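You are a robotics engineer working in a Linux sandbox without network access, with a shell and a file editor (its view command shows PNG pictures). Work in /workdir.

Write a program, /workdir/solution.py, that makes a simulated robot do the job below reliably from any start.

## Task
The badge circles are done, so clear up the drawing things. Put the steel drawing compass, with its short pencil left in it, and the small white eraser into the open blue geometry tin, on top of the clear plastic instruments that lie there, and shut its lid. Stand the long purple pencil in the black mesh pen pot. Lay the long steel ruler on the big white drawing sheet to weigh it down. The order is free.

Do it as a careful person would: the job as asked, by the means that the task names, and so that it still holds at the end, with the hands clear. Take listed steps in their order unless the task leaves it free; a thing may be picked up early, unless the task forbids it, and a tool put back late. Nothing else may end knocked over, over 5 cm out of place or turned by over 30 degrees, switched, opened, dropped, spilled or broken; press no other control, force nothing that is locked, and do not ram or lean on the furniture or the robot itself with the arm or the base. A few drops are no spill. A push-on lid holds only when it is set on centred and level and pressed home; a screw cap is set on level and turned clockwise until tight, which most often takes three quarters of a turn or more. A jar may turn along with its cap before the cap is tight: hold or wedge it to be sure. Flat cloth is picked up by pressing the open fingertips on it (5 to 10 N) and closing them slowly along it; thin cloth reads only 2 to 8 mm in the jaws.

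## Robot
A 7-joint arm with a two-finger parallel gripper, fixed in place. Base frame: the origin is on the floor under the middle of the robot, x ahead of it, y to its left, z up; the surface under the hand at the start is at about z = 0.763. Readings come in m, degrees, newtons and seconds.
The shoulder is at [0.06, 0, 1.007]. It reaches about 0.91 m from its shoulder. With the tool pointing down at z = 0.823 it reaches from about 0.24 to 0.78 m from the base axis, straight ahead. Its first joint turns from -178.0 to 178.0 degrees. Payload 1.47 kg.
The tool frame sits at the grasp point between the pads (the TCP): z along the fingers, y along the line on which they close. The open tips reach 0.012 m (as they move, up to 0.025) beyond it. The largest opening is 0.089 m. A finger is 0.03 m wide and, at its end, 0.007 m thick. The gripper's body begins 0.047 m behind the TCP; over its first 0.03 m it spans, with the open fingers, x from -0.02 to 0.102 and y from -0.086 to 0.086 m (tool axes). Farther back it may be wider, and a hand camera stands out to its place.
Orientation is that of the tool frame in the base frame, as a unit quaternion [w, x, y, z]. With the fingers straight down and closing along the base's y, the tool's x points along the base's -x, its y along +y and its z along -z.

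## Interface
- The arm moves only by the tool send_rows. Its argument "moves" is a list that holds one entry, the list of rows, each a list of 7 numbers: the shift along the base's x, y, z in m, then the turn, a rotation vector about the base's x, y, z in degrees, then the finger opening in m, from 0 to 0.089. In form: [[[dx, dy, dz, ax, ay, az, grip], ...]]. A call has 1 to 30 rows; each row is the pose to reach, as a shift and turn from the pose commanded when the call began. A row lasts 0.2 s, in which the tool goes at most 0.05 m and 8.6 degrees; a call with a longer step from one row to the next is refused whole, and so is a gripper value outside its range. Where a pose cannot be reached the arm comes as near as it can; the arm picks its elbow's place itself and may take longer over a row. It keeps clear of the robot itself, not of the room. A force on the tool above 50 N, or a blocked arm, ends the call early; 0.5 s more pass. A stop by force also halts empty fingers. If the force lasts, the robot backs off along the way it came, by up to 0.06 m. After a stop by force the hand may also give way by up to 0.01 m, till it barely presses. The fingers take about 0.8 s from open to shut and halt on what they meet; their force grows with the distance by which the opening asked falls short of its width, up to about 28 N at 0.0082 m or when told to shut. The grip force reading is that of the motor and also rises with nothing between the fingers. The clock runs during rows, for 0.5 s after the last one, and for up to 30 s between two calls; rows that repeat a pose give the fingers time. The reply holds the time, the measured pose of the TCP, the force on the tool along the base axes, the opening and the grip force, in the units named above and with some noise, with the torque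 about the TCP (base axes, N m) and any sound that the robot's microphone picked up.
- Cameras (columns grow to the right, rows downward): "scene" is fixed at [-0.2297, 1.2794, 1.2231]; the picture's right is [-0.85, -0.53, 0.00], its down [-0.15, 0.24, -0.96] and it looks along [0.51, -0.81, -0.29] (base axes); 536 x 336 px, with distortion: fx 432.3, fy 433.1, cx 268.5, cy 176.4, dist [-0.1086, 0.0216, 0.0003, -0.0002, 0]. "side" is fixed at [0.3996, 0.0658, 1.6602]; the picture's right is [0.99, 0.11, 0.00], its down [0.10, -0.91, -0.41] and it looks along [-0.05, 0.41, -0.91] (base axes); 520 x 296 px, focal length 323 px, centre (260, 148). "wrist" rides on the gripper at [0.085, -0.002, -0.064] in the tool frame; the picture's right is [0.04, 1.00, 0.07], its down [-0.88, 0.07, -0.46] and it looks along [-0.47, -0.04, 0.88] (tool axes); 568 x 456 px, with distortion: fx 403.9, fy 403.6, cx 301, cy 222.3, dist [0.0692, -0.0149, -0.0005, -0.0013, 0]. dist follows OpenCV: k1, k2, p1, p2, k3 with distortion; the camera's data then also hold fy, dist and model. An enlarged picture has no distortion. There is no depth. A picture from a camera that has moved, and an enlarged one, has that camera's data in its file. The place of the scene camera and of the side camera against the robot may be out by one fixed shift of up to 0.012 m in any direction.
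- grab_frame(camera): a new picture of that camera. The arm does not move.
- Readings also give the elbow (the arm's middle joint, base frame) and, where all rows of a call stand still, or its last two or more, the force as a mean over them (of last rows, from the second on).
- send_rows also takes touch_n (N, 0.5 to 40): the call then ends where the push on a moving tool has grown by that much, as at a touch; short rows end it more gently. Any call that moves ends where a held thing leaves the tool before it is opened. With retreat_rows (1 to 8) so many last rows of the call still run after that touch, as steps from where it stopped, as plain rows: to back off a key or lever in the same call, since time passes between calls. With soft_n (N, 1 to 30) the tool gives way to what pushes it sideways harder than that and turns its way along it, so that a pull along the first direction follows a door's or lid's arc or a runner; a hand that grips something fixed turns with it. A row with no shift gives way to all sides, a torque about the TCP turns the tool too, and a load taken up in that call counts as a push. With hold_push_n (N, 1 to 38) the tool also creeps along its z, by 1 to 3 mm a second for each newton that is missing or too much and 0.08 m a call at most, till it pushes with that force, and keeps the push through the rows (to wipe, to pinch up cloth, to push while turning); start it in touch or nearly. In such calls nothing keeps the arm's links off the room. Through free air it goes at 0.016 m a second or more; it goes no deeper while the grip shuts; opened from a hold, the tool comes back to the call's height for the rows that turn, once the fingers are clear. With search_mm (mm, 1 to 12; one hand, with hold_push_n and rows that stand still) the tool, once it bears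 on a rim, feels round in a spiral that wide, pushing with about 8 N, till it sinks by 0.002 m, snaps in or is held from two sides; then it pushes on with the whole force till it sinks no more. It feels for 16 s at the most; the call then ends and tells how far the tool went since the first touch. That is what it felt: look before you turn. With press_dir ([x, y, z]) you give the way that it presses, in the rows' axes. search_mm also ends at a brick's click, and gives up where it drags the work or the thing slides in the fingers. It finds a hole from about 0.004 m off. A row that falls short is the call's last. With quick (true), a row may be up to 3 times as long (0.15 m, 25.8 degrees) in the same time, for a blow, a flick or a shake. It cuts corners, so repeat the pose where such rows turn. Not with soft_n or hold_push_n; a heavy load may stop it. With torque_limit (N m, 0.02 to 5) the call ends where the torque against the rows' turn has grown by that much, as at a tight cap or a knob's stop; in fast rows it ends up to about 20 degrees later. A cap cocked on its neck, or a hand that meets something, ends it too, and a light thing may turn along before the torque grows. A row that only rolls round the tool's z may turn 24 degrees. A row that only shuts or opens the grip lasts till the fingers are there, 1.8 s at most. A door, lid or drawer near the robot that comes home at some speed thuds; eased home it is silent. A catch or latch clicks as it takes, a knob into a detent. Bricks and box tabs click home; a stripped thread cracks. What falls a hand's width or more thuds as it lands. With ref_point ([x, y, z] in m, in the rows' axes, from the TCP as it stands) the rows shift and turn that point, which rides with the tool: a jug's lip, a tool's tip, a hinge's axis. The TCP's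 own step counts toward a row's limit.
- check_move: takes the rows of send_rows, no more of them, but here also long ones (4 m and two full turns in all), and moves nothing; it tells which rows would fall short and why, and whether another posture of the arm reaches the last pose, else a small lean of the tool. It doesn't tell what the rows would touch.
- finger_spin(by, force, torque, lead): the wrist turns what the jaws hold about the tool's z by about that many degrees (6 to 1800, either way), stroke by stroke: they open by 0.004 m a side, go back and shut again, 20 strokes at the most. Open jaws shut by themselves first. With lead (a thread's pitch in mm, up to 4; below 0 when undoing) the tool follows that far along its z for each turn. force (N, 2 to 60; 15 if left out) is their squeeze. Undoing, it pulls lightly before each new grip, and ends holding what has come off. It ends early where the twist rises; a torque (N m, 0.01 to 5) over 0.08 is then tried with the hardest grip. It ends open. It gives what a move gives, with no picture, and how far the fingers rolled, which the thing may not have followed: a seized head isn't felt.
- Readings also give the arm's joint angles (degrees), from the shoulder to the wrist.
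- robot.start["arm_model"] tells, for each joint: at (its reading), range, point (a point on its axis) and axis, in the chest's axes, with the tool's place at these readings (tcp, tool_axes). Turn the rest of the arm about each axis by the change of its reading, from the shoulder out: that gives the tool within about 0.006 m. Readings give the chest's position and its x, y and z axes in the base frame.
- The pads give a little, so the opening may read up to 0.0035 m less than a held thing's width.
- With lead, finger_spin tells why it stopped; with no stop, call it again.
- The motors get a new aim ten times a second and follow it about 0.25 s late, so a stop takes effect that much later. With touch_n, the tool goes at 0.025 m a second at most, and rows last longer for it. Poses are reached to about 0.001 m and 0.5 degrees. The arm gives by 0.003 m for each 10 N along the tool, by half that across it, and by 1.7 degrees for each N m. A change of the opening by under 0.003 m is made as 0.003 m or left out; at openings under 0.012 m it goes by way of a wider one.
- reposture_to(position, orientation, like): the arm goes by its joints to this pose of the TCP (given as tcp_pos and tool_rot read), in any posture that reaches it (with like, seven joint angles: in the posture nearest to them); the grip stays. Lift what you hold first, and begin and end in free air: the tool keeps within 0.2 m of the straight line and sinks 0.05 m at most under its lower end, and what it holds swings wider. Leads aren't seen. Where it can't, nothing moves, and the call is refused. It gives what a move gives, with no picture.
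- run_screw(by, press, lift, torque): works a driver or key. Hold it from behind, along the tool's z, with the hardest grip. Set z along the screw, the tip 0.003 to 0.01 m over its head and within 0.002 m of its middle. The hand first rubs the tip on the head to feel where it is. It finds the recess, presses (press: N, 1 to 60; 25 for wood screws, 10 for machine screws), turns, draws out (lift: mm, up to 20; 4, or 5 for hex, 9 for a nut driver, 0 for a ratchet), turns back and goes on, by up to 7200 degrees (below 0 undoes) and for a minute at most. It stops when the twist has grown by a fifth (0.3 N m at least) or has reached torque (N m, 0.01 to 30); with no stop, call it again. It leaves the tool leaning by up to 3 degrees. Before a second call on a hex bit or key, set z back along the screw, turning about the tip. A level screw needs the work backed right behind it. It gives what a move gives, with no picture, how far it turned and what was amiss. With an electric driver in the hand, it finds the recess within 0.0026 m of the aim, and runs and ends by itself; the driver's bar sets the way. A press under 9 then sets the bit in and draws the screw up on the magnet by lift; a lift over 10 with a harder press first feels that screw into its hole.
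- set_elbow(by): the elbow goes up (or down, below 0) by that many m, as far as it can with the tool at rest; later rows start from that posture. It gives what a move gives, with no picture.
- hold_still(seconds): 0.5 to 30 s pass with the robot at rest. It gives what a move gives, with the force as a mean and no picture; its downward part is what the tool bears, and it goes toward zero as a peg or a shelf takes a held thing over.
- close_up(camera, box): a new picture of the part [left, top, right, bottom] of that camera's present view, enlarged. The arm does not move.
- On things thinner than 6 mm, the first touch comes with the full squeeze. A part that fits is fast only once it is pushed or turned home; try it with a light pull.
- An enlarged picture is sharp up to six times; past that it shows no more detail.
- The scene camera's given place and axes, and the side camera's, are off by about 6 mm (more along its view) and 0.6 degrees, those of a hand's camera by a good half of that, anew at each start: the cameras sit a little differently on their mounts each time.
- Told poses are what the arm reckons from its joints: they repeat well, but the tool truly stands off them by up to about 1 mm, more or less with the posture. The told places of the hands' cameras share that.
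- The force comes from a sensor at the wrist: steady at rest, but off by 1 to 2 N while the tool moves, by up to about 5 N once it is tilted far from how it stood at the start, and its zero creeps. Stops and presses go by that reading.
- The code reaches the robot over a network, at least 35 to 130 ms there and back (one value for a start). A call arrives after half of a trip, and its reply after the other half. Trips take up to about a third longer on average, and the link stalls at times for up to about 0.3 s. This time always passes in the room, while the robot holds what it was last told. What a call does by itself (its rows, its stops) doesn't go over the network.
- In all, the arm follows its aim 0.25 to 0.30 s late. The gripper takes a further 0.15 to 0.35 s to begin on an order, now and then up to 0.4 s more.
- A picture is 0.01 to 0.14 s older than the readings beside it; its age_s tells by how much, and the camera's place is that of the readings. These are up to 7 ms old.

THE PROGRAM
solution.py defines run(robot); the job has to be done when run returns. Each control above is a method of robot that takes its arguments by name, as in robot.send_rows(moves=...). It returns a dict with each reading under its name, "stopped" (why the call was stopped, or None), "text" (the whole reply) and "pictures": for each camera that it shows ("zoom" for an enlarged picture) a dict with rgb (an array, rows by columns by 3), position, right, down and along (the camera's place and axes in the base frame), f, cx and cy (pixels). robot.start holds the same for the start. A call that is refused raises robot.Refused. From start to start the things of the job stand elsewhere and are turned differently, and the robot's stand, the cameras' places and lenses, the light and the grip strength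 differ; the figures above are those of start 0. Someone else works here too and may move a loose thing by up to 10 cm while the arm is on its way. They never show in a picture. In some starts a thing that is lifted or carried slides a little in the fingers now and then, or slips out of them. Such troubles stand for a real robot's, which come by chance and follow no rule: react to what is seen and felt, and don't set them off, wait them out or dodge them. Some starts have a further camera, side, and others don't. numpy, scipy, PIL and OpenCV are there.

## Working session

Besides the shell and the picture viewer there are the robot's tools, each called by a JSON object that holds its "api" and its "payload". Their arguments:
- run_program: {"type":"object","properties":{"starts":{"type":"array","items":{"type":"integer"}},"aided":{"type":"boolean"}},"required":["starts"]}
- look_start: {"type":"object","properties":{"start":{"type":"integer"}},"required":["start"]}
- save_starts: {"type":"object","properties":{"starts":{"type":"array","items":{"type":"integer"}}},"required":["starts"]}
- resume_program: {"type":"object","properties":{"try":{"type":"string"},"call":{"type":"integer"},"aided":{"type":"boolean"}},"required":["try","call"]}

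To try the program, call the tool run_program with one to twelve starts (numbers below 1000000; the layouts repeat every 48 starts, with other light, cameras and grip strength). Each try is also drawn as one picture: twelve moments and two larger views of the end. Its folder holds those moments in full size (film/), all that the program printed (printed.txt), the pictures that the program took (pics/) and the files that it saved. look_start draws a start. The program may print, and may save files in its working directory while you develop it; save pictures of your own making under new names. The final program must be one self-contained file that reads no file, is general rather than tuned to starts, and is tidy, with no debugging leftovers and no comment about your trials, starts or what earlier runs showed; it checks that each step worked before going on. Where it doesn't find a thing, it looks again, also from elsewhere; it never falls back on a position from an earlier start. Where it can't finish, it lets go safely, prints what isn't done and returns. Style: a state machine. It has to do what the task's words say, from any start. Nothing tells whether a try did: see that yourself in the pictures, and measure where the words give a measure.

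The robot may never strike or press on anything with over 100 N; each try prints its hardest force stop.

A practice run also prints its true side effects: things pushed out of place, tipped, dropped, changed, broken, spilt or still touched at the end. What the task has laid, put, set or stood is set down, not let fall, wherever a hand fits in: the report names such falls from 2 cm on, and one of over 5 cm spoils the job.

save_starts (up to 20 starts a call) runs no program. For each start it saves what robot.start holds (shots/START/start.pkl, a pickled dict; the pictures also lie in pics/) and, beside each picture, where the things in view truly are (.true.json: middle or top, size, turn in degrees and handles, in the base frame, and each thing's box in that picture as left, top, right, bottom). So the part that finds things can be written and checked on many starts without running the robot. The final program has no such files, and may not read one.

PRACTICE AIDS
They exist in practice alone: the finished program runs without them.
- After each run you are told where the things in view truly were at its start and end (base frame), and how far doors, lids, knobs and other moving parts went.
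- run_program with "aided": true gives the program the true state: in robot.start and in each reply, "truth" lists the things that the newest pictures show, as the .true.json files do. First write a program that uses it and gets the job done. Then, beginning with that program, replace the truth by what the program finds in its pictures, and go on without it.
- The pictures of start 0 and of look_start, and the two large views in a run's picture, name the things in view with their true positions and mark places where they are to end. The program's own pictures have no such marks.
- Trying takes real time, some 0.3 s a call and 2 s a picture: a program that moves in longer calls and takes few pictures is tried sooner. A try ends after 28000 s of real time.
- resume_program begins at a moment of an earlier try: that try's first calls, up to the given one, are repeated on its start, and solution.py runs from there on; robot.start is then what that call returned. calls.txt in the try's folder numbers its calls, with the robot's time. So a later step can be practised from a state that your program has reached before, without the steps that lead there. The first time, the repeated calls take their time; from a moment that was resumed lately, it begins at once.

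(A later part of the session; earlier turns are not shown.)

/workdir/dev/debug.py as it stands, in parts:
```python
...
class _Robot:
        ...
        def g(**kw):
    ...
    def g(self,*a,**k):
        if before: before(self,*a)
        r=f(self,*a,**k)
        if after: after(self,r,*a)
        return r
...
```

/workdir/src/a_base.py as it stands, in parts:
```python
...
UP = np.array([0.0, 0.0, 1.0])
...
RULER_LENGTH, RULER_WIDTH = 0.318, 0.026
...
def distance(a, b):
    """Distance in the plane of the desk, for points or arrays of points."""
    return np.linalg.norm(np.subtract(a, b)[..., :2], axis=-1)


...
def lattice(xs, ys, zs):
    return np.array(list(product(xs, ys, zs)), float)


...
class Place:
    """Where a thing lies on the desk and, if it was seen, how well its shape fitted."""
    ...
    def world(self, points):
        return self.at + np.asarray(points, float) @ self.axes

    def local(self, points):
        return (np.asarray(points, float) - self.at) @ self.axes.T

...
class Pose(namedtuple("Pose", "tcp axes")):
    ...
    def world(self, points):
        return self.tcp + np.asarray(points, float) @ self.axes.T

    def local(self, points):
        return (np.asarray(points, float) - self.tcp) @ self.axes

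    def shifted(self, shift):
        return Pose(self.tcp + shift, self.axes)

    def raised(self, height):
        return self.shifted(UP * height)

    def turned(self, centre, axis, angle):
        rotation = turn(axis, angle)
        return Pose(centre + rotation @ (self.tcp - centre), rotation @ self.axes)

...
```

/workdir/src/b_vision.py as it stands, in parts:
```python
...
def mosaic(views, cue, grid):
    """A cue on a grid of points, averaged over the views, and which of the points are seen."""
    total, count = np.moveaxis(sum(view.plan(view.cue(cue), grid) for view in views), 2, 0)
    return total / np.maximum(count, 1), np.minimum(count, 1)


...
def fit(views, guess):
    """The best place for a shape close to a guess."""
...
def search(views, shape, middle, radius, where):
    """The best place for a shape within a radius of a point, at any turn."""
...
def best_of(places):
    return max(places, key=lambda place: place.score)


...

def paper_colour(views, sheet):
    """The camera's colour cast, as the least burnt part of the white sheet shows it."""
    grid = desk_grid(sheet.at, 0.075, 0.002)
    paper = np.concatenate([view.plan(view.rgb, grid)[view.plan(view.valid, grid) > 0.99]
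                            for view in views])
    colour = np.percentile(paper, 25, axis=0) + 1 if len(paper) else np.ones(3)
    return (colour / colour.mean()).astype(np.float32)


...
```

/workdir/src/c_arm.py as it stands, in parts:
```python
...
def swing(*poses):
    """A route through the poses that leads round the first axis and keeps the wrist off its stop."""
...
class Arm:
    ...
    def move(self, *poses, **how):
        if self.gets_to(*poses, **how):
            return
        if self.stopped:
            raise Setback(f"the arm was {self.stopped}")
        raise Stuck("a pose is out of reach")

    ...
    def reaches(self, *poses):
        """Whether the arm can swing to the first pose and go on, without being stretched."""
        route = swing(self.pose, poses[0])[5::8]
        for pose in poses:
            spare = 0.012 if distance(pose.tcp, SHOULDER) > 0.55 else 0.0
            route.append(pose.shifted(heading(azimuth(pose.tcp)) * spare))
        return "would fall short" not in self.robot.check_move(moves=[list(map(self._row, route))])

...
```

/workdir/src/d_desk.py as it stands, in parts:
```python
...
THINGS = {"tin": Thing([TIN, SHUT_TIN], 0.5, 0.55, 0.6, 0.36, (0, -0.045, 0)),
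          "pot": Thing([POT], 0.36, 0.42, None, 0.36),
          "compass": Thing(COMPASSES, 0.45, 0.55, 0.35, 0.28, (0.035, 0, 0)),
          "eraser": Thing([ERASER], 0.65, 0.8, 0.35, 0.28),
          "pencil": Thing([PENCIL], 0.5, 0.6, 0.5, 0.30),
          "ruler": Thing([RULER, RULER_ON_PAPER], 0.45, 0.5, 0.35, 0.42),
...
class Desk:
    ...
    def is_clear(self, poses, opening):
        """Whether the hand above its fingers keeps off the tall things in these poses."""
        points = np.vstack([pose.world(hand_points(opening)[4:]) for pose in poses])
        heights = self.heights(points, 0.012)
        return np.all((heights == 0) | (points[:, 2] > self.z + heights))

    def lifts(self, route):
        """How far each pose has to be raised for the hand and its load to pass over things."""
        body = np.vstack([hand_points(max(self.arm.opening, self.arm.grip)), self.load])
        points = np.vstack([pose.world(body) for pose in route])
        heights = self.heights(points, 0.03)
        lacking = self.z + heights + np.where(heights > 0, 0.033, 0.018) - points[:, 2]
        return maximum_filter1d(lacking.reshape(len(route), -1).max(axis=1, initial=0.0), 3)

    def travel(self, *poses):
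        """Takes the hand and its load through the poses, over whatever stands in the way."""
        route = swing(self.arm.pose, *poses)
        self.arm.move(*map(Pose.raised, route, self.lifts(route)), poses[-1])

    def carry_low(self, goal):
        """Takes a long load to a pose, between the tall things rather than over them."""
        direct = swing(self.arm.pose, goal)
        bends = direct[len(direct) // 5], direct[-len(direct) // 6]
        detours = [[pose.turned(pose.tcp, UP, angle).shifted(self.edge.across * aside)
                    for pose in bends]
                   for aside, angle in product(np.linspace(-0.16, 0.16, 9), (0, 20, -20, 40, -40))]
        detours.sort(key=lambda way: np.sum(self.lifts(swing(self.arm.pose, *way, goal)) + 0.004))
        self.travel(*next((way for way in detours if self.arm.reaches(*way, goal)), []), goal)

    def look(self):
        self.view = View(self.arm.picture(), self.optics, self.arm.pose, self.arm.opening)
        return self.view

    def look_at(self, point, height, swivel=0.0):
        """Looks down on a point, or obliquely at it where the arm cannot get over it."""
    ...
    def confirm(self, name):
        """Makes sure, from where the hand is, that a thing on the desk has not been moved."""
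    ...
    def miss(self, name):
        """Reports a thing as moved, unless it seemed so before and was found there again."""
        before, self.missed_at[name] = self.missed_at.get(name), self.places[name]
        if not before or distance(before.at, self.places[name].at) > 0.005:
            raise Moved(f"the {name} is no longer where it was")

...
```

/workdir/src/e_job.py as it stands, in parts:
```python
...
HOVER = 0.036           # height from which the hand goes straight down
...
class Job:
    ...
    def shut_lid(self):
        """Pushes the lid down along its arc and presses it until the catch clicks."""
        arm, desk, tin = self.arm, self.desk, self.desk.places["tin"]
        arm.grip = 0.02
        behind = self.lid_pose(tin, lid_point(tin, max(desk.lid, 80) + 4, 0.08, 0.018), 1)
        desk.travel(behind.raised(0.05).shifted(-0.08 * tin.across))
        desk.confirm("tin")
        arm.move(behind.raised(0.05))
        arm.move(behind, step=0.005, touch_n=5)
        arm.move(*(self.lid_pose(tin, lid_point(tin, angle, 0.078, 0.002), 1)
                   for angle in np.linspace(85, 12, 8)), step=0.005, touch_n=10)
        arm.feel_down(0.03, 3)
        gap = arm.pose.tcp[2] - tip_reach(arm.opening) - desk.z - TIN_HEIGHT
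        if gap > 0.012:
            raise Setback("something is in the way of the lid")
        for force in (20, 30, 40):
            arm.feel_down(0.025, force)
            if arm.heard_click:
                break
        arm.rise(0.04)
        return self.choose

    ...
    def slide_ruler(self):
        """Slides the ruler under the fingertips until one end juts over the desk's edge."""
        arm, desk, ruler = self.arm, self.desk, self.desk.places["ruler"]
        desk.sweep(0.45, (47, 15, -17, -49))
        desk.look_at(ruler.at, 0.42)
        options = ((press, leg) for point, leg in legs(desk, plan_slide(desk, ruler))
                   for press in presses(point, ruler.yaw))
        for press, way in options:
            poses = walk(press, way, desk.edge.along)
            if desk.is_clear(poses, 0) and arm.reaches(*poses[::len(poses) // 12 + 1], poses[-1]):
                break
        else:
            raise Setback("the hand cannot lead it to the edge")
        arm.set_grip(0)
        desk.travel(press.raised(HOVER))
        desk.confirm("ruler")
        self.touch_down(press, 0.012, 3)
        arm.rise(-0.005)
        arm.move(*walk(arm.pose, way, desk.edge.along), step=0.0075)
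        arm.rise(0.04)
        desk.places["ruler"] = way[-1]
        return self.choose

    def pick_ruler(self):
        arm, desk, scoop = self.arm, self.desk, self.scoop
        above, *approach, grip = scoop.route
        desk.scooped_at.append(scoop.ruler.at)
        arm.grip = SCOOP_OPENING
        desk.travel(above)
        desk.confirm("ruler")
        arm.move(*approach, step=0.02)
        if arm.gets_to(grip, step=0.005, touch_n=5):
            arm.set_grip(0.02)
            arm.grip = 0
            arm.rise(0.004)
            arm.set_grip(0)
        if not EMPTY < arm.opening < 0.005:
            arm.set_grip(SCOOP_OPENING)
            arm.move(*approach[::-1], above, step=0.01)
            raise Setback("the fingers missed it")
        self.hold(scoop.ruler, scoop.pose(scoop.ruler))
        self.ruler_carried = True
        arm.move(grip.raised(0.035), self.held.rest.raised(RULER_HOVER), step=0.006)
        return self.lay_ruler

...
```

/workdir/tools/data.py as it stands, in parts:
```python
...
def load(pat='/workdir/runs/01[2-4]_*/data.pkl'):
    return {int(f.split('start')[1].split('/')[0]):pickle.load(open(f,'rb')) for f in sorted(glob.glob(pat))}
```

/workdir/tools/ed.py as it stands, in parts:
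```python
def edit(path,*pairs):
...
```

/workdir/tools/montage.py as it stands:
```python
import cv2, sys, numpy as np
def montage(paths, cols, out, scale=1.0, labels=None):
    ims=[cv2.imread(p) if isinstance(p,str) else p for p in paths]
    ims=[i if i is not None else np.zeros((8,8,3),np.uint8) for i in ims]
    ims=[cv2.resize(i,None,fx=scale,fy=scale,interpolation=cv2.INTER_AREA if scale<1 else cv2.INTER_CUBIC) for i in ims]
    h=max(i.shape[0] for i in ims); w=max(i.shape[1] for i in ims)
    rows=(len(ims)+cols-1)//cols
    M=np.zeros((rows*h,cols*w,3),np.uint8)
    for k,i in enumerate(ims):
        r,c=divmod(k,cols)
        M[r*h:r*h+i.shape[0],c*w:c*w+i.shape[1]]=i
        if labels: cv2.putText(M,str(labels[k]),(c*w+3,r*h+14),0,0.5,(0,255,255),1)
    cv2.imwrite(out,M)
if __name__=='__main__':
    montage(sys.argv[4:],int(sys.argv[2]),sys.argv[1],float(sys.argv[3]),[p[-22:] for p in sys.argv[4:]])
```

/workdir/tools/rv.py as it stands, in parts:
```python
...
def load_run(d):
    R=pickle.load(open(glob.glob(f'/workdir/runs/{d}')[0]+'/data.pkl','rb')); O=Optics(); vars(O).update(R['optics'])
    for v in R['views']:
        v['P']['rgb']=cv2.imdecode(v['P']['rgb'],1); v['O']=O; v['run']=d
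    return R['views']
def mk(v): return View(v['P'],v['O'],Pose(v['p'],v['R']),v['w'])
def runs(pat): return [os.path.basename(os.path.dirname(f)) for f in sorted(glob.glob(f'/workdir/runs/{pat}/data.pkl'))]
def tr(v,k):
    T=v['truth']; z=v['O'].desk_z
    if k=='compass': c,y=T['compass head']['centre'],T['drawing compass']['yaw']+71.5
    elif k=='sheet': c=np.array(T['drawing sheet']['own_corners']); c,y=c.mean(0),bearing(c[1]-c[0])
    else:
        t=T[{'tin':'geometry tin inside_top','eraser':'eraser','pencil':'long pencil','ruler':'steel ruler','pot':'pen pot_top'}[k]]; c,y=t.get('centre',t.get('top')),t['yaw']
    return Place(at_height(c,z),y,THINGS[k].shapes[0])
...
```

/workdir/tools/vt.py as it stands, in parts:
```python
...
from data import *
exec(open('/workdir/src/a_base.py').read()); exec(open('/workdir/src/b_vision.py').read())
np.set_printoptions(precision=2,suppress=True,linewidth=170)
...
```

```bash
cd /workdir && awk '/STATE pick_ruler/{f=1} f' runs/041_start199/log.txt | head -70 | cut -c1-260
```

```text
[193 352s] STATE pick_ruler ruler
[194 357s]    . send_rows 13  [0.2672, 0.1723, 0.8257] w 0.0449 f [-0.5, 0.1, 0.1]   q [33, -30, 3, 172, 18, 34, 18]  
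[195 358s]    . send_rows 2  [0.2673, 0.1723, 0.8259] w 0.0449 f [-0.5, 0.1, 0.1]   q [33, -30, 3, 172, 18, 34, 18]  
[196 358s]  confirm ruler at [0.3672 0.1693] yaw 3 err 1.4mm 0d score 0.28 seen 0.40 known off 1
[197 361s]    . send_rows 11  [0.2718, 0.1127, 0.7574] w 0.0449 f [-0.8, 0.0, -0.1]   q [92, -29, -115, 166, 46, 38, -68]  
[198 364s]    . send_rows 10 5 [0.2685, 0.1581, 0.7581] w 0.0449 f [-0.5, -0.1, -0.2]   q [97, -35, -109, 168, 55, 28, -70]  
[199 365s]    . send_rows 1  [0.2686, 0.158, 0.7581] w 0.0201 f [-0.4, -0.2, -0.3]   q [97, -35, -109, 168, 55, 28, -70]  
[200 365s] MOVED steel ruler [0.    0.002 0.008] now [0.366, 0.172, 0.76] tcp [0.2686, 0.1586, 0.7637] last seen at call 199
[200 366s]    . send_rows 1  [0.2686, 0.1586, 0.7637] w 0.0007 f [-0.4, 0.8, 4.7]   q [95, -34, -106, 168, 56, 29, -69]  
[201 367s]    . send_rows 1  [0.2686, 0.1584, 0.7637] w 0.0007 f [-0.5, 0.5, 4.9]   q [95, -34, -106, 168, 56, 29, -69]  
[202 371s]    . send_rows 13  [0.2678, 0.1718, 0.8068] w 0.0007 f [-0.7, 0.2, -0.3] [-0.04, -0.05, -0.01] in hand [97.  0.  9.] q [39, -24, -3, 172, 14, 28, 20]  
[202 371s] STATE lay_ruler ruler
[205 371s] MOVED drawing sheet [0.014 0.072 0.   ] now [0.334, 0.737, 0.752] tcp [0.2091, 0.6867, 0.8081] last seen at call 204
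[205 378s]    . send_rows 30  [0.2091, 0.6867, 0.8081] w 0.0007 f [-0.4, 0.3, -0.8] [-0.05, 0.0, 0.0] in hand [98. -0. 25.] q [79, 50, -2, 73, 6, 49, 69]  
[206 379s]    . send_rows 3  [0.2242, 0.6862, 0.8085] w 0.0007 f [0.1, -0.2, -0.7] [0.03, 0.06, 0.0] in hand [98.  0. 25.] q [80, 50, -6, 73, 7, 48, 80]  
[207 380s]    . send_rows 2  [0.2242, 0.686, 0.8084] w 0.0007 f [0.0, 0.0, -0.6] [0.0, 0.04, 0.0] in hand [98.  0. 25.] q [80, 50, -6, 73, 7, 48, 80]  
[208 380s]  confirm sheet at [0.3147 0.6749] yaw 142 err 64.8mm -26d score 0.08 seen 0.21 known off 73
[208 380s] PRINT ruler: the sheet is no longer where it was
[208 380s] STATE recover ruler
[209 381s]    . send_rows 1  [0.2242, 0.6861, 0.8084] w 0.0007 f [0.0, 0.0, -0.6] [0.0, 0.05, 0.0] in hand [98.  0. 25.] q [80, 50, -6, 73, 7, 48, 80]  
[210 382s]    . send_rows 2  [0.224, 0.6857, 0.8281] w 0.0007 f [-0.4, 0.1, -0.4] [-0.03, -0.01, -0.02] in hand [98. -0. 25.] q [80, 48, -6, 72, 7, 50, 80]  
[210 382s] STATE aim_anew ruler
[211 386s]    . send_rows 17  [0.2935, 0.5957, 1.0951] w 0.0007 f [-0.2, -0.1, -0.6] [-0.04, -0.01, -0.01] in hand [98. -1. 24.] q [64, 11, 6, 93, -2, 48, 1]  
[212 387s]    . send_rows 2  [0.2931, 0.5956, 1.0959] w 0.0007 f [-0.2, 0.0, -0.7] [-0.05, -0.02, -0.01] in hand [98. -0. 24.] q [64, 11, 6, 93, -2, 49, 1]  
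[213 387s]  seek aim_anew sheet at [0.3345 0.7369] yaw 168 err 0.6mm 0d score 0.76 seen 0.81
[214 389s]    . send_rows 5  [0.3039, 0.6547, 1.0947] w 0.0007 f [-0.2, 0.0, -0.7] [-0.03, -0.02, -0.02] in hand [98.  0. 25.] q [68, 22, 3, 79, -1, 49, 1]  
[215 390s]    . send_rows 2  [0.3039, 0.6543, 1.0949] w 0.0007 f [-0.2, -0.1, -0.8] [-0.01, -0.01, -0.01] in hand [99.  0. 25.] q [67, 22, 3, 79, -1, 49, 1]  
[216 390s]  seek aim_anew sheet at [0.3349 0.7371] yaw 168 err 0.9mm 0d score 0.82 seen 0.88
[216 390s] STATE lay_ruler ruler
[219 394s]    . send_rows 16  [0.2399, 0.7095, 0.8075] w 0.0007 f [-0.4, 0.5, -0.3] [-0.06, -0.08, 0.0] in hand [99. -1. 25.] q [74, 59, 0, 55, 8, 58, 49]  
[220 395s]    . send_rows 2  [0.2398, 0.7095, 0.8079] w 0.0007 f [-0.4, 0.5, -0.4] [-0.08, -0.05, 0.0] in hand [99. -1. 25.] q [74, 59, 0, 55, 8, 58, 49]  
[221 395s]  confirm sheet at [0.335  0.7366] yaw 168 err 1.0mm 0d score 0.20 seen 0.20 known off 1
[222 398s]    . send_rows 9 2.5 [0.2402, 0.7102, 0.7851] w 0.0007 f [-0.1, 0.6, 1.6] [0.15, -0.41, 0.11] in hand [98. -0. 18.] q [75, 60, -1, 57, 7, 54, 49]  
[223 399s]    . send_rows 1  [0.2401, 0.7095, 0.7836] w 0.0119 f [0.1, 0.0, -0.6] [0.01, 0.01, 0.01] in hand [97. -1. 31.] q [74, 61, 0, 56, 8, 55, 50]  
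[224 400s]    . send_rows 1  [0.2404, 0.7094, 0.7846] w 0.0119 f [0.1, 0.0, -0.2]   q [74, 61, 0, 56, 8, 55, 49]  
[225 401s]    . send_rows 1  [0.2402, 0.7092, 0.7844] w 0.0201 f [0.0, 0.3, -0.1]   q [74, 61, 0, 56, 8, 56, 49]  
[226 402s]    . send_rows 1  [0.2402, 0.7093, 0.7845] w 0.0201 f [-0.1, 0.2, 0.0]   q [74, 61, 0, 56, 8, 56, 49]  
[227 403s]    . send_rows 1  [0.2402, 0.7093, 0.7845] w 0.0279 f [-0.1, 0.3, -0.1]   q [74, 61, 0, 56, 8, 56, 49]  
[228 404s]    . send_rows 1  [0.2402, 0.7093, 0.7845] w 0.0279 f [0.0, 0.3, -0.1]   q [74, 61, 0, 56, 8, 56, 49]  
[229 405s]    . send_rows 1  [0.2402, 0.7095, 0.7854] w 0.036 f [0.1, 0.4, -0.4]   q [74, 61, 0, 56, 8, 56, 49]  
[230 406s]    . send_rows 1  [0.2399, 0.7086, 0.7845] w 0.036 f [0.0, 0.4, -0.4]   q [74, 61, 0, 56, 8, 55, 49]  
[231 407s]    . send_rows 1  [0.2397, 0.7086, 0.7845] w 0.0439 f [0.0, 0.4, -0.5]   q [74, 61, 0, 56, 8, 55, 49]  
[232 408s]    . send_rows 1  [0.24, 0.7096, 0.7842] w 0.0439 f [0.0, 0.3, -0.2]   q [74, 61, 0, 56, 8, 55, 50]  
[233 409s]    . send_rows 1  [0.24, 0.7097, 0.7842] w 0.052 f [0.0, 0.2, -0.1]   q [74, 61, 0, 56, 8, 55, 50]  
[234 410s]    . send_rows 1  [0.2401, 0.7098, 0.7835] w 0.052 f [-0.4, 0.1, 0.0]   q [74, 61, 0, 56, 8, 56, 49]  
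[235 411s]    . send_rows 1  [0.2401, 0.7098, 0.7834] w 0.0598 f [-0.5, 0.2, 0.0]   q [74, 61, 0, 56, 8, 56, 49]  
[236 412s]    . send_rows 1  [0.2399, 0.709, 0.7829] w 0.0598 f [-0.6, 0.2, -0.1]   q [74, 61, 0, 56, 8, 55, 49]  
[237 414s]    . send_rows 6  [0.2398, 0.7087, 0.8328] w 0.0598 f [-0.5, -0.2, -0.3]   q [74, 57, 0, 54, 7, 60, 50]  
[237 414s] STATE choose ruler
[237 414s] STATE look_at_sheet ruler
[238 418s]    . send_rows 14  [0.3042, 0.6549, 1.0951] w 0.0887 f [-0.1, -0.1, 0.1]   q [66, 22, 4, 79, -2, 49, 1]  
[239 419s]    . send_rows 2  [0.3042, 0.6548, 1.0947] w 0.0887 f [-0.1, 0.1, 0.0]   q [66, 22, 4, 79, -2, 49, 1]  
[240 419s]  seek look_at_sheet sheet at [0.3348 0.7361] yaw 167 err 0.4mm 0d score 0.93 seen 1.00
[240 419s] STATE tick_off ruler
[240 419s] STATE choose ruler
[240 419s] STATE withdraw ruler
[241 420s]    . send_rows 1  [0.3042, 0.6548, 1.0947] w 0.0887 f [-0.1, 0.2, 0.0]   q [66, 22, 4, 79, -2, 49, 1]  
[241 420s] END {'survey', 'ruler', 'compass', 'eraser', 'lid', 'pencil'} {'survey': 1, 'compass': 2, 'eraser': 2, 'lid': 2, 'pencil': 2, 'ruler': 3} real 528 cpu 43
```

```bash
cd /workdir && cat tools/rv.py; grep -n 'MOVED' runs/041_start198/log.txt | cut -c1-220 | head; python3 - <<'E'
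import pickle
D=pickle.load(open('runs/041_start198/data.pkl','rb'))
for v in D['views']:
    if 150<v['n']<200: print(v['n'],v['tag'],v['sub'],v['truth']['steel ruler']['centre'],v['truth']['steel ruler']['yaw'],v['truth']['steel ruler']['_n'])
E
python3 tools/rv.py 041_start198 173 184 184:steel
```

```text
"""views of a dev run"""
import pickle,glob,sys,os
sys.path.insert(0,'/workdir/tools')
from montage import montage
for f in sorted(glob.glob('/workdir/src/[a-e]_*.py')): exec(open(f).read())
np.set_printoptions(precision=3,suppress=True,linewidth=190)
def load_run(d):
    R=pickle.load(open(glob.glob(f'/workdir/runs/{d}')[0]+'/data.pkl','rb')); O=Optics(); vars(O).update(R['optics'])
    for v in R['views']:
        v['P']['rgb']=cv2.imdecode(v['P']['rgb'],1); v['O']=O; v['run']=d
    return R['views']
def mk(v): return View(v['P'],v['O'],Pose(v['p'],v['R']),v['w'])
def runs(pat): return [os.path.basename(os.path.dirname(f)) for f in sorted(glob.glob(f'/workdir/runs/{pat}/data.pkl'))]
def tr(v,k):
    T=v['truth']; z=v['O'].desk_z
    if k=='compass': c,y=T['compass head']['centre'],T['drawing compass']['yaw']+71.5
    elif k=='sheet': c=np.array(T['drawing sheet']['own_corners']); c,y=c.mean(0),bearing(c[1]-c[0])
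    else:
        t=T[{'tin':'geometry tin inside_top','eraser':'eraser','pencil':'long pencil','ruler':'steel ruler','pot':'pen pot_top'}[k]]; c,y=t.get('centre',t.get('top')),t['yaw']
    return Place(at_height(c,z),y,THINGS[k].shapes[0])
def bgr(v): return np.ascontiguousarray(v['P']['rgb'][...,::-1])
def cueim(V,c): return cv2.cvtColor((V.cue(c)[...,0]*127+128).astype(np.uint8),cv2.COLOR_GRAY2BGR)
if __name__=='__main__':
    V=load_run(sys.argv[1])
    if len(sys.argv)==2: print([(v['n'],v['tag'],v['sub']) for v in V])
    else:
        ims=[];lab=[]
        for a in sys.argv[2:]:
            n,*c=a.split(':'); v=min(V,key=lambda v:abs(v['n']-int(n))); ims.append(cueim(mk(v),c[0]) if c else bgr(v)); lab.append(f"{v['n']} {v['tag']} {v['sub']}")
        montage(ims,min(3,len(ims)),'/workdir/tmp/m.png',0.85 if len(ims)>2 else 1,lab)
228:[191 355s] MOVED steel ruler [-0.043  0.017 -0.562] now [0.132, 0.231, 0.001] tcp [0.3036, 0.5972, 1.1039] last seen at call 190
153 look_at_sheet locate sheet [0.203, 0.346, 0.761] -42.0 153
156 size_up_ruler locate ruler [0.203, 0.346, 0.761] -42.0 156
159 slide_ruler None [0.203, 0.346, 0.761] -42.0 159
162 slide_ruler None [0.203, 0.346, 0.761] -42.0 162
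166 slide_ruler None [0.203, 0.346, 0.761] -42.0 166
169 slide_ruler None [0.203, 0.346, 0.761] -42.0 169
173 slide_ruler None [0.203, 0.346, 0.761] -42.0 173
184 slide_ruler confirm ruler [0.263, 0.296, 0.761] -42.0 184
193 look_at_sheet locate sheet [0.132, 0.231, 0.001] -13.0 193
196 size_up_ruler locate ruler [0.132, 0.231, 0.001] -13.0 196
199 size_up_ruler locate ruler [0.132, 0.231, 0.001] -13.0 199
```

View /workdir/runs/041_start199/film.png

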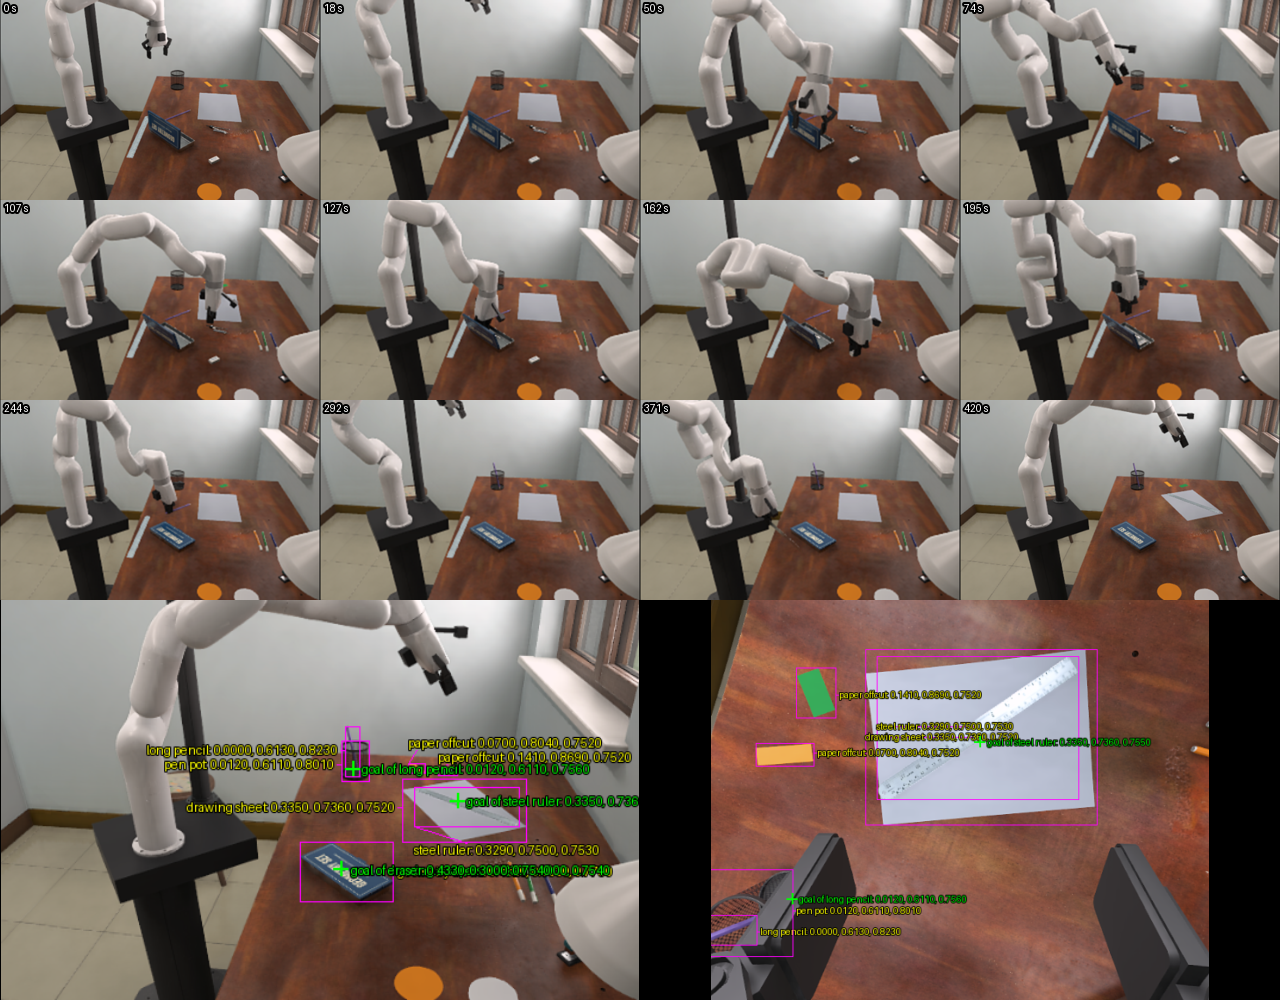

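View /workdir/tmp/m.png

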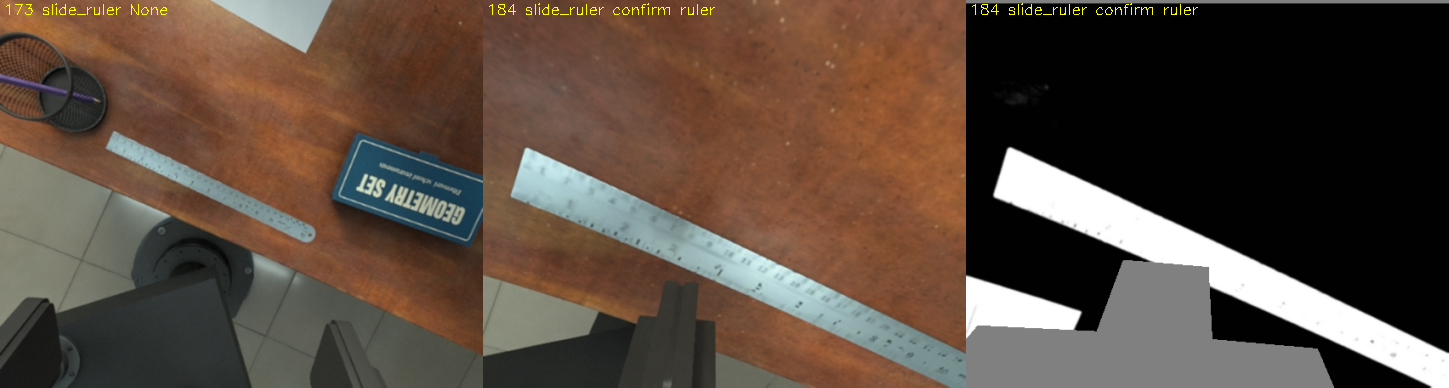

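```bash
cd /workdir && cat > tools/inhand.py <<'E'
import glob,re,sys
for f in sorted(glob.glob('/workdir/runs/0[2-9]*/log.txt')):
    seq=[];on=False;out=[]
    for l in open(f):
        if 'STATE pick_ruler' in l:
            if seq: out.append(seq)
            on=True;seq=[]
        m=re.search(r'in hand \[(.*?)\](OLD)?',l)
        if on and m and not m.group(2):
            w=float(re.search(r' w ([\d.]+)',l).group(1))
            if ' 2.5 [' in l or w>0.005 or w==0: on=False; continue
            seq.append([int(float(x)) for x in m.group(1).split()])
    if seq: out.append(seq)
    for s in out:
        if max(abs(a-b) for p in s for a,b in zip(p,s[0]))>3 or abs(s[0][2]-13)>6: print(f.split('/')[-2],s)
E
python3 tools/inhand.py; grep -H 'confirm ruler' runs/0[1-9]*/log.txt | awk '$NF>15' | cut -c1-150
```

```text
020_start20 [[101, -1, 10], [99, -1, 14], [99, -1, 14], [99, -1, 14]]
020_start25 [[77, 0, 4], [77, 0, 4], [77, 0, 4], [77, 0, 3]]
020_start28 [[80, 0, 5], [79, 1, 5], [79, 1, 5], [79, 1, 5]]
020_start30 [[96, 0, 4], [96, 0, 4], [96, 0, 5], [96, 0, 4]]
020_start32 [[75, 0, 4], [76, 1, 4], [75, 0, 5], [75, 0, 5]]
020_start33 [[76, 0, 6], [76, 1, 6], [75, 1, 5], [76, 0, 6]]
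020_start35 [[77, -1, 6], [78, 0, 5], [78, 0, 6], [77, 1, 6]]
022_start50 [[92, 0, 8], [93, 0, 15], [93, -1, 15]]
022_start52 [[81, 0, 2]]
023_start53 [[80, 0, 7], [82, 0, 11], [82, 0, 10]]
024_start53 [[83, 0, 7], [84, 0, 13], [84, 0, 14]]
024_start66 [[84, 0, 7], [85, 0, 14], [85, 0, 14]]
024_start68 [[105, 0, 6], [105, 0, 6], [105, 1, 6]]
024_start73 [[78, 0, 2], [78, 0, 2], [78, -1, 2]]
025_start67 [[102, 0, 6], [103, 0, 5], [103, 0, 6]]
025_start74 [[80, 0, 5], [80, -1, 6], [80, 0, 5]]
025_start75 [[74, 0, 7], [75, 0, 12], [75, 0, 12]]
025_start79 [[74, 1, 6], [75, 0, 7], [75, 0, 7]]
026_start101 [[82, 0, 7], [83, 0, 13], [83, 0, 14]]
026_start103 [[100, 0, 6], [100, 0, 5], [101, 0, 5]]
026_start104 [[95, 0, 6]]
026_start104 [[97, 0, 5]]
026_start105 [[97, 1, 6], [98, 0, 6], [98, 0, 6]]
026_start96 [[102, 0, 6], [102, 0, 6], [102, 0, 6]]
026_start97 [[75, -1, 5], [75, 0, 6], [75, 0, 6]]
026_start99 [[95, 0, 6], [96, 1, 12], [96, 0, 13]]
027_start108 [[106, 0, 6], [106, 0, 7], [106, 0, 6]]
027_start113 [[78, 0, 6]]
027_start114 [[74, 0, 6], [74, 0, 7], [74, 0, 6]]
027_start116 [[96, -1, 6], [96, 0, 6], [95, 0, 7]]
027_start117 [[81, 0, 6], [81, 1, 7], [81, 0, 7]]
029_start115 [[97, -1, 6], [98, -1, 6], [98, -1, 6]]
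030_start123 [[79, 0, 7], [80, 0, 12], [80, 0, 12]]
031_start145 [[75, 0, 5]]
031_start146 [[89, 0, 5], [89, 1, 5], [90, 0, 5]]
031_start149 [[83, 0, 6]]
031_start149 [[75, -1, 6], [77, 0, 13], [76, 0, 12]]
031_start151 [[98, -1, 5]]
031_start151 [[82, -1, 5], [82, 0, 5], [82, 0, 5]]
031_start152 [[104, -1, 6]]
031_start152 [[77, 0, 6], [77, 0, 6], [77, 0, 6]]
031_start154 [[76, 0, 7], [76, 0, 12], [76, 0, 11]]
035_start157 [[77, 0, 6], [78, 0, 14], [78, 0, 14]]
035_start159 [[94, 0, 6]]
035_start162 [[94, 1, 0]]
035_start166 [[77, 0, 6]]
036_start169 [[79, 0, 8], [79, 0, 8], [80, 0, 7], [80, 0, 7], [79, 0, 8], [79, -1, 8], [79, -1, 7], [80, 0, 8], [79, 0, 8], [80, 0, 8], [79, -1, 7], [79, 0, 8], [79, 0, 8], [79, 0, 8], [79, 0, 8], [80, -1, 8], [80, 0, 8], [79, 0, 12], [79, -1, 12], [79, -1, 12], [79, -1, 12], [79, 0, 12], [79, 0, 11], [79, -1, 11]]
036_start170 [[75, 0, 6]]
036_start172 [[78, 0, 6]]
036_start172 [[76, 0, 5], [75, 1, 4], [75, 1, 4]]
036_start173 [[97, 0, 6]]
036_start177 [[75, 0, 6]]
036_start179 [[102, 0, 6], [102, 1, 6], [102, 0, 6], [102, 0, 6]]
040_start159 [[96, -1, 6]]
040_start162 [[106, 2, 5]]
040_start162 [[78, 2, 4], [76, 2, 5], [77, 2, 5]]
040_start169 [[76, 0, 7], [76, 0, 14], [77, 0, 14]]
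040_start171 [[73, 0, 6], [73, 0, 5], [73, 0, 5], [74, 0, 5]]
040_start193 [[75, 0, 5]]
040_start193 [[75, 0, 6], [75, 0, 6], [75, 0, 6], [75, 0, 6]]
040_start194 [[92, 0, 6]]
040_start197 [[74, 0, 6], [74, -1, 7], [74, 0, 6]]
041_start199 [[97, 0, 9], [98, 0, 25], [98, 0, 25], [98, 0, 25], [98, 0, 25], [98, 0, 25], [98, -1, 24], [98, 0, 24], [98, 0, 25], [99, 0, 25], [99, -1, 25], [99, -1, 25]]
041_start201 [[103, 0, 6], [103, 0, 6], [104, 0, 6], [104, 0, 6]]
041_start203 [[75, 0, 4], [76, 0, 8], [77, 0, 8]]
041_start207 [[94, 0, 8], [94, 0, 13], [94, 0, 13]]
runs/016_start8/log.txt:[130 243s]  confirm ruler at [0.4022 0.1763] yaw 127 err 74.0mm 2d score -0.01 seen 0.51 known off 75
runs/022_start48/log.txt:[184 326s]  confirm ruler at [0.3248 0.2853] yaw 119 err 33.7mm -13d score 0.07 seen 0.45 known off 33
runs/022_start51/log.txt:[191 349s]  confirm ruler at [0.1914 0.4627] yaw 143 err 129.6mm -2d score 0.02 seen 0.23 known off 86
runs/024_start53/log.txt:[137 249s]  confirm ruler at [0.3124 0.2822] yaw 136 err 57.8mm 4d score 0.00 seen 0.62 known off 62
runs/024_start65/log.txt:[146 255s]  confirm ruler at [0.2644 0.3483] yaw 141 err 53.7mm 0d score -0.00 seen 0.51 known off 53
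runs/024_start69/log.txt:[209 321s]  confirm ruler at [0.1245 0.3154] yaw 79 err 28.2mm -0d score 0.18 seen 0.20 known off 29
runs/026_start105/log.txt:[137 249s]  confirm ruler at [0.1837 0.4587] yaw 124 err 55.4mm 3d score -0.01 seen 0.68 known off 57
runs/027_start114/log.txt:[143 255s]  confirm ruler at [0.4337 0.1767] yaw 123 err 49.9mm 1d score 0.00 seen 0.42 known off 54
runs/027_start115/log.txt:[181 320s]  confirm ruler at [0.2012 0.3919] yaw 116 err 70.5mm -3d score -0.01 seen 0.49 known off 67
runs/031_start152/log.txt:[138 258s]  confirm ruler at [0.4061 0.1736] yaw 128 err 91.8mm 2d score 0.00 seen 0.49 known off 95
runs/035_start159/log.txt:[251 423s]  confirm ruler at [0.382  0.4932] yaw 97 err 47.1mm -1d score 0.32 seen 0.34 known off 47
runs/035_start159/log.txt:[283 494s]  confirm ruler at [0.2531 0.3249] yaw 3 err 126.6mm -0d score 0.28 seen 0.46 known off 126
runs/035_start162/log.txt:[212 358s]  confirm ruler at [0.5483 0.3467] yaw 165 err 26.4mm 4d score 0.08 seen 0.43 known off 16
runs/035_start162/log.txt:[327 523s]  confirm ruler at [0.5484 0.3468] yaw 165 err 25.6mm 4d score 0.08 seen 0.43 known off 16
runs/035_start162/log.txt:[442 690s]  confirm ruler at [0.5459 0.3475] yaw 165 err 23.5mm 4d score 0.08 seen 0.42 known off 16
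runs/035_start162/log.txt:[557 853s]  confirm ruler at [0.5463 0.3467] yaw 165 err 23.6mm 5d score 0.08 seen 0.42 known off 16
runs/035_start162/log.txt:[672 1016s]  confirm ruler at [0.548  0.3351] yaw 179 err 24.3mm 18d score 0.09 seen 0.30 known off 16
runs/036_start170/log.txt:[181 295s]  confirm ruler at [0.1592 0.3739] yaw 138 err 71.6mm -8d score -0.01 seen 0.55 known off 74
runs/036_start172/log.txt:[185 311s]  confirm ruler at [0.1272 0.3727] yaw 155 err 65.2mm 13d score 0.00 seen 0.44 known off 65
runs/036_start173/log.txt:[179 316s]  confirm ruler at [0.1512 0.3501] yaw 138 err 80.1mm 3d score -0.01 seen 0.49 known off 82
runs/041_start198/log.txt:[184 336s]  confirm ruler at [0.204  0.3481] yaw 138 err 78.7mm 0d score 0.51 seen 0.68 known off 79
```

```bash
cd /workdir && cp -r src src_bak_041 && nproc && cat > tools/conf2.py <<'E'
import sys; sys.path.insert(0,'/workdir/tools')
from rv import *
from multiprocessing import Pool
cv2.setNumThreads(1)
def job(r):
    out=[]
    for v in load_run(r):
        if not (v['sub'] or '').startswith('confirm'): continue
        k=v['sub'].split()[1]
        if len(sys.argv)>2 and k not in sys.argv[2:]: continue
        V=mk(v); at,yaw=v['known'][k]
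        shapes=THINGS[k].shapes
        p=best_of(fit([V],Place(at,yaw,s)) for s in shapes)
        q=search([V],p.shape,at,0.1,lambda g:np.ones(g.shape[:2],bool))
        out.append((k+' '+v['tag'],round(q.score-p.score,2),r,v['n'],round(distance(at,tr(v,k).at)*1000),round(p.score,2),round(p.seen,2)))
    return out
R=[r for p in sys.argv[1].split(',') for r in runs(p)]
with Pool(4) as P: res=sum(P.map(job,R),[])
for k in sorted({x[0] for x in res}):
    xs=sorted([x for x in res if x[0]==k],key=lambda x:-x[1]); print(k,len(xs)); [print('   ',*x[1:]) for x in xs[:7]]
E
time python3 tools/conf2.py '041_*,040_*,036_*'
```

```text
2
compass pick_compass 36
    0.0 041_start198 49 2 0.79 1.0
    0.0 041_start199 48 1 0.76 0.95
    0.0 041_start200 48 1 0.76 0.93
    -0.0 041_start201 41 1 0.78 0.98
    0.0 041_start202 50 2 0.79 1.0
    0.0 041_start203 49 2 0.82 1.0
    0.0 041_start204 43 1 0.78 1.0
eraser pick_eraser 35
    0.01 036_start174 73 1 0.61 1.0
    0.0 041_start198 80 1 0.69 0.99
    -0.0 041_start199 79 1 0.66 0.99
    0.0 041_start200 79 1 0.67 1.0
    -0.0 041_start201 71 1 0.7 1.0
    0.0 041_start202 84 0 0.58 1.0
    0.0 041_start203 77 2 0.75 1.0
pencil pick_pencil 36
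    0.01 041_start203 122 5 0.79 0.84
    0.01 041_start205 130 8 0.86 0.9
    0.01 041_start206 134 7 0.81 0.87
    0.01 041_start207 128 8 0.83 0.86
    0.01 041_start209 138 7 0.69 0.71
    0.01 040_start159 128 8 0.84 0.87
    0.01 040_start197 114 7 0.81 0.84
ruler pick_ruler 55
    0.08 036_start170 526 12 0.24 0.47
    0.06 041_start209 205 1 0.24 0.41
    0.0 041_start199 196 1 0.28 0.4
    0.0 041_start200 198 0 0.37 0.42
    0.0 041_start201 188 1 0.31 0.4
    0.0 041_start202 203 1 0.37 0.44
    0.0 041_start203 198 1 0.36 0.45
ruler slide_ruler 86
    0.41 036_start173 179 82 -0.01 0.5
    0.35 036_start172 185 65 0.0 0.44
    0.33 036_start170 181 74 0.04 0.51
    0.15 041_start198 184 79 0.52 0.69
    0.07 036_start170 217 1 0.24 0.25
    0.07 036_start170 306 1 0.48 0.52
    0.07 036_start177 353 0 0.23 0.23
sheet lay_ruler 30
    0.16 041_start199 208 73 0.08 0.21
    0.12 036_start169 292 166 -0.06 0.17
    0.01 041_start200 209 1 0.16 0.16
    0.01 041_start205 212 1 0.18 0.19
    0.01 041_start207 202 0 0.18 0.19
    0.01 041_start208 207 2 0.16 0.16
    0.01 041_start209 220 0 0.17 0.17
tin lay_in_tin 71
    0.1 041_start209 59 1 0.31 0.32
    0.1 040_start193 61 1 0.39 0.4
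    0.09 041_start202 94 0 0.25 0.3
    0.08 041_start202 60 0 0.38 0.4
    0.08 041_start207 92 2 0.24 0.25
    0.08 040_start167 59 1 0.35 0.36
    0.08 036_start172 51 1 0.31 0.32
tin make_room 29
    0.0 041_start198 36 1 0.95 1.0
    0.0 041_start199 36 1 0.89 0.96
    0.0 041_start200 36 1 0.77 0.85
    -0.0 041_start202 37 0 0.86 1.0
    0.0 041_start203 37 2 0.95 1.0
    0.0 041_start205 37 1 0.86 1.0
    0.0 041_start206 38 1 0.94 1.0
tin shut_lid 39
    0.0 041_start198 107 0 0.96 1.0
    0.0 041_start199 106 1 0.78 0.85
    0.0 041_start200 104 1 0.7 0.78
    0.0 041_start200 111 1 0.7 0.78
    0.0 041_start201 95 0 0.74 0.78
    0.0 041_start201 102 0 0.75 0.78
    0.0 041_start202 111 0 0.88 1.0
real	2m4.390s
user	3m58.446s
sys	0m1.450s
```

```bash
cd /workdir && for r in 200 201 209; do grep -v '   \. ' runs/041_start$r/log.txt | grep -B5 'PRINT lid' | grep 'seek\|confirm\| lid ' ; done; grep -l 'PRINT lid: the tin is no' runs/0[2-4]*/log.txt | wc -l; python3 tools/rv.py 041_start200 104 104:not_wood 104:blue
```

```text
[101 192s]  seek look_at_lid tin at [0.5716 0.1832] yaw 139 err 0.6mm -0d score 0.93 seen 1.00
[101 192s]  lid 110 109.7
[104 197s]  confirm tin at [0.5681 0.179 ] yaw 136 err 4.9mm -3d score 0.70 seen 0.78 known off 1
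[92 169s]  seek look_at_lid tin at [0.5561 0.1741] yaw 133 err 0.2mm 0d score 0.92 seen 1.00
[92 169s]  lid 115 115.0
[95 174s]  confirm tin at [0.5526 0.1695] yaw 135 err 5.6mm 2d score 0.74 seen 0.78 known off 0
[107 196s]  seek look_at_lid tin at [0.5375 0.1611] yaw 89 err 0.5mm -0d score 0.88 seen 1.00
[107 196s]  lid 110 110.6
[110 202s]  confirm tin at [0.5269 0.1613] yaw 88 err 11.1mm -1d score 0.70 seen 0.78 known off 0
17
```

View /workdir/tmp/m.png

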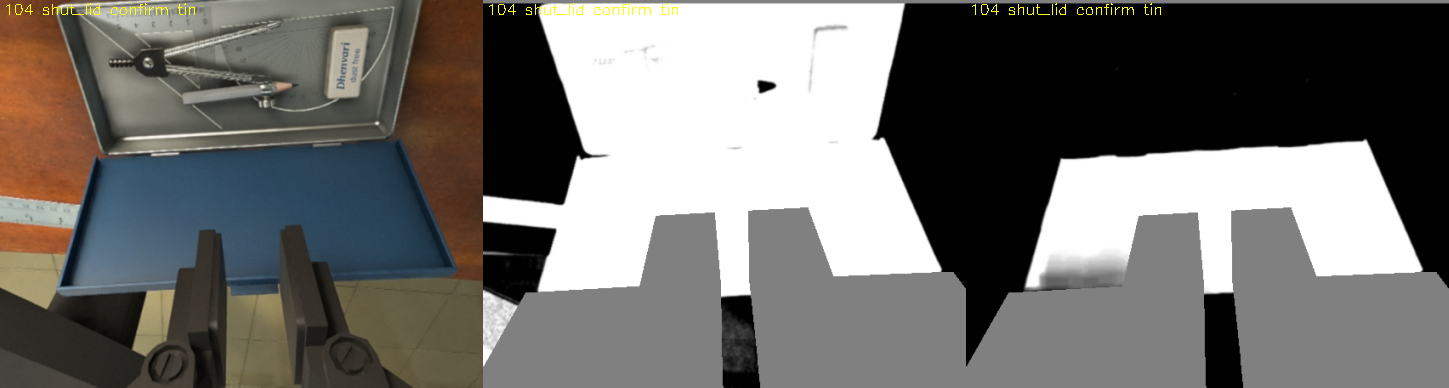

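```bash
cd /workdir && cat > /tmp/e.py <<'E'
import sys; sys.path.insert(0,'tools')
from ed import edit
edit('src/b_vision.py',('''def paper_colour(views, sheet):''','''def lengthwise_misfit(view, ruler, edge):
    """Over what length of the desk the ruler is missing from its place or shows past its ends."""
    offsets = np.arange(-0.2, 0.2, 0.001)
    line = ruler.world(lattice(offsets, [0], [0.001]))[None]
    not_wood, steel = (mosaic([view], cue, line)[0] for cue in ("not_wood", "steel"))
    wrong = np.where(np.abs(offsets) < RULER_LENGTH / 2, np.maximum(not_wood, steel) < -0.5,
                     np.minimum(not_wood, steel) > 0.5)
    return 0.001 * np.count_nonzero(wrong & (edge.local(line)[..., 0] > 0))


def paper_colour(views, sheet):'''))
edit('src/d_desk.py',('    def carry_low(self, goal):','    def look(self):','''    def carry_low(self, goal):
        """Takes the ruler to a pose, between the tall things rather than over them.

        Its free end is held up on the way, as it may sag in the jaws."""
        direct = [pose.turned(pose.tcp, np.cross(pose.axes[:, 0], UP), 11)
                  for pose in swing(self.arm.pose, goal)]
        bends = direct[len(direct) // 5], direct[-len(direct) // 6]
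        ways = [[pose.turned(pose.tcp, UP, angle).shifted(self.edge.across * aside)
                 for pose in bends] + direct[-1:]
                for aside, angle in product(np.linspace(-0.16, 0.16, 9), (0, 20, -20, 40, -40))]
        ways.sort(key=lambda way: np.sum(self.lifts(swing(self.arm.pose, *way)) + 0.004))
        self.travel(*next((way for way in ways if self.arm.reaches(*way)), [goal.raised(0.05)]))
        self.arm.move(goal, step=0.01)

'''))
edit('src/e_job.py',('shifted(-0.08 * tin.across))','shifted(-0.105 * tin.across))'),
('''        desk.travel(press.raised(HOVER))
        desk.confirm("ruler")
''','''        self.hover_over_ruler(press.raised(HOVER))
'''),
('''    def pick_ruler(self):''','''    def hover_over_ruler(self, pose):
        """Goes to a pose over the ruler and makes sure of its place, looking along it to an end."""
        arm, desk, ruler = self.arm, self.desk, self.desk.places["ruler"]
        askance = pose.turned(pose.tcp, ruler.across, np.copysign(25, pose.axes[:, 0] @ ruler.along))
        desk.travel(askance if desk.is_clear([askance], 0) and arm.reaches(askance) else pose)
        desk.confirm("ruler")
        if lengthwise_misfit(desk.view, ruler, desk.edge) > 0.02:
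            desk.miss("ruler")
        arm.move(pose)

    def pick_ruler(self):'''))
E
python3 /tmp/e.py; grep -n -A18 'def carry_low' src/d_desk.py; cat tools/ed.py
```

```text
70:    def carry_low(self, goal):
71-        """Takes the ruler to a pose, between the tall things rather than over them.
72-
73-        Its free end is held up on the way, as it may sag in the jaws."""
74-        direct = [pose.turned(pose.tcp, np.cross(pose.axes[:, 0], UP), 11)
75-                  for pose in swing(self.arm.pose, goal)]
76-        bends = direct[len(direct) // 5], direct[-len(direct) // 6]
77-        ways = [[pose.turned(pose.tcp, UP, angle).shifted(self.edge.across * aside)
78-                 for pose in bends] + direct[-1:]
79-                for aside, angle in product(np.linspace(-0.16, 0.16, 9), (0, 20, -20, 40, -40))]
80-        ways.sort(key=lambda way: np.sum(self.lifts(swing(self.arm.pose, *way)) + 0.004))
81-        self.travel(*next((way for way in ways if self.arm.reaches(*way)), [goal.raised(0.05)]))
82-        self.arm.move(goal, step=0.01)
83-
84-    def look(self):
85-        self.view = View(self.arm.picture(), self.optics, self.arm.pose, self.arm.opening)
86-        return self.view
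87-
88-    def look_at(self, point, height, swivel=0.0):
def edit(path,*pairs):
    s=open('/workdir/'+path).read()
    for p in pairs:
        if len(p)==2:
            assert s.count(p[0])==1,(s.count(p[0]),p[0]); s=s.replace(*p)
        else:
            assert s.count(p[0])==1,(s.count(p[0]),p[0]); a=s.index(p[0]); b=s.index(p[1],a+1) if p[1] else len(s); s=s[:a]+p[2]+s[b:]
    open('/workdir/'+path,'w').write(s)
```

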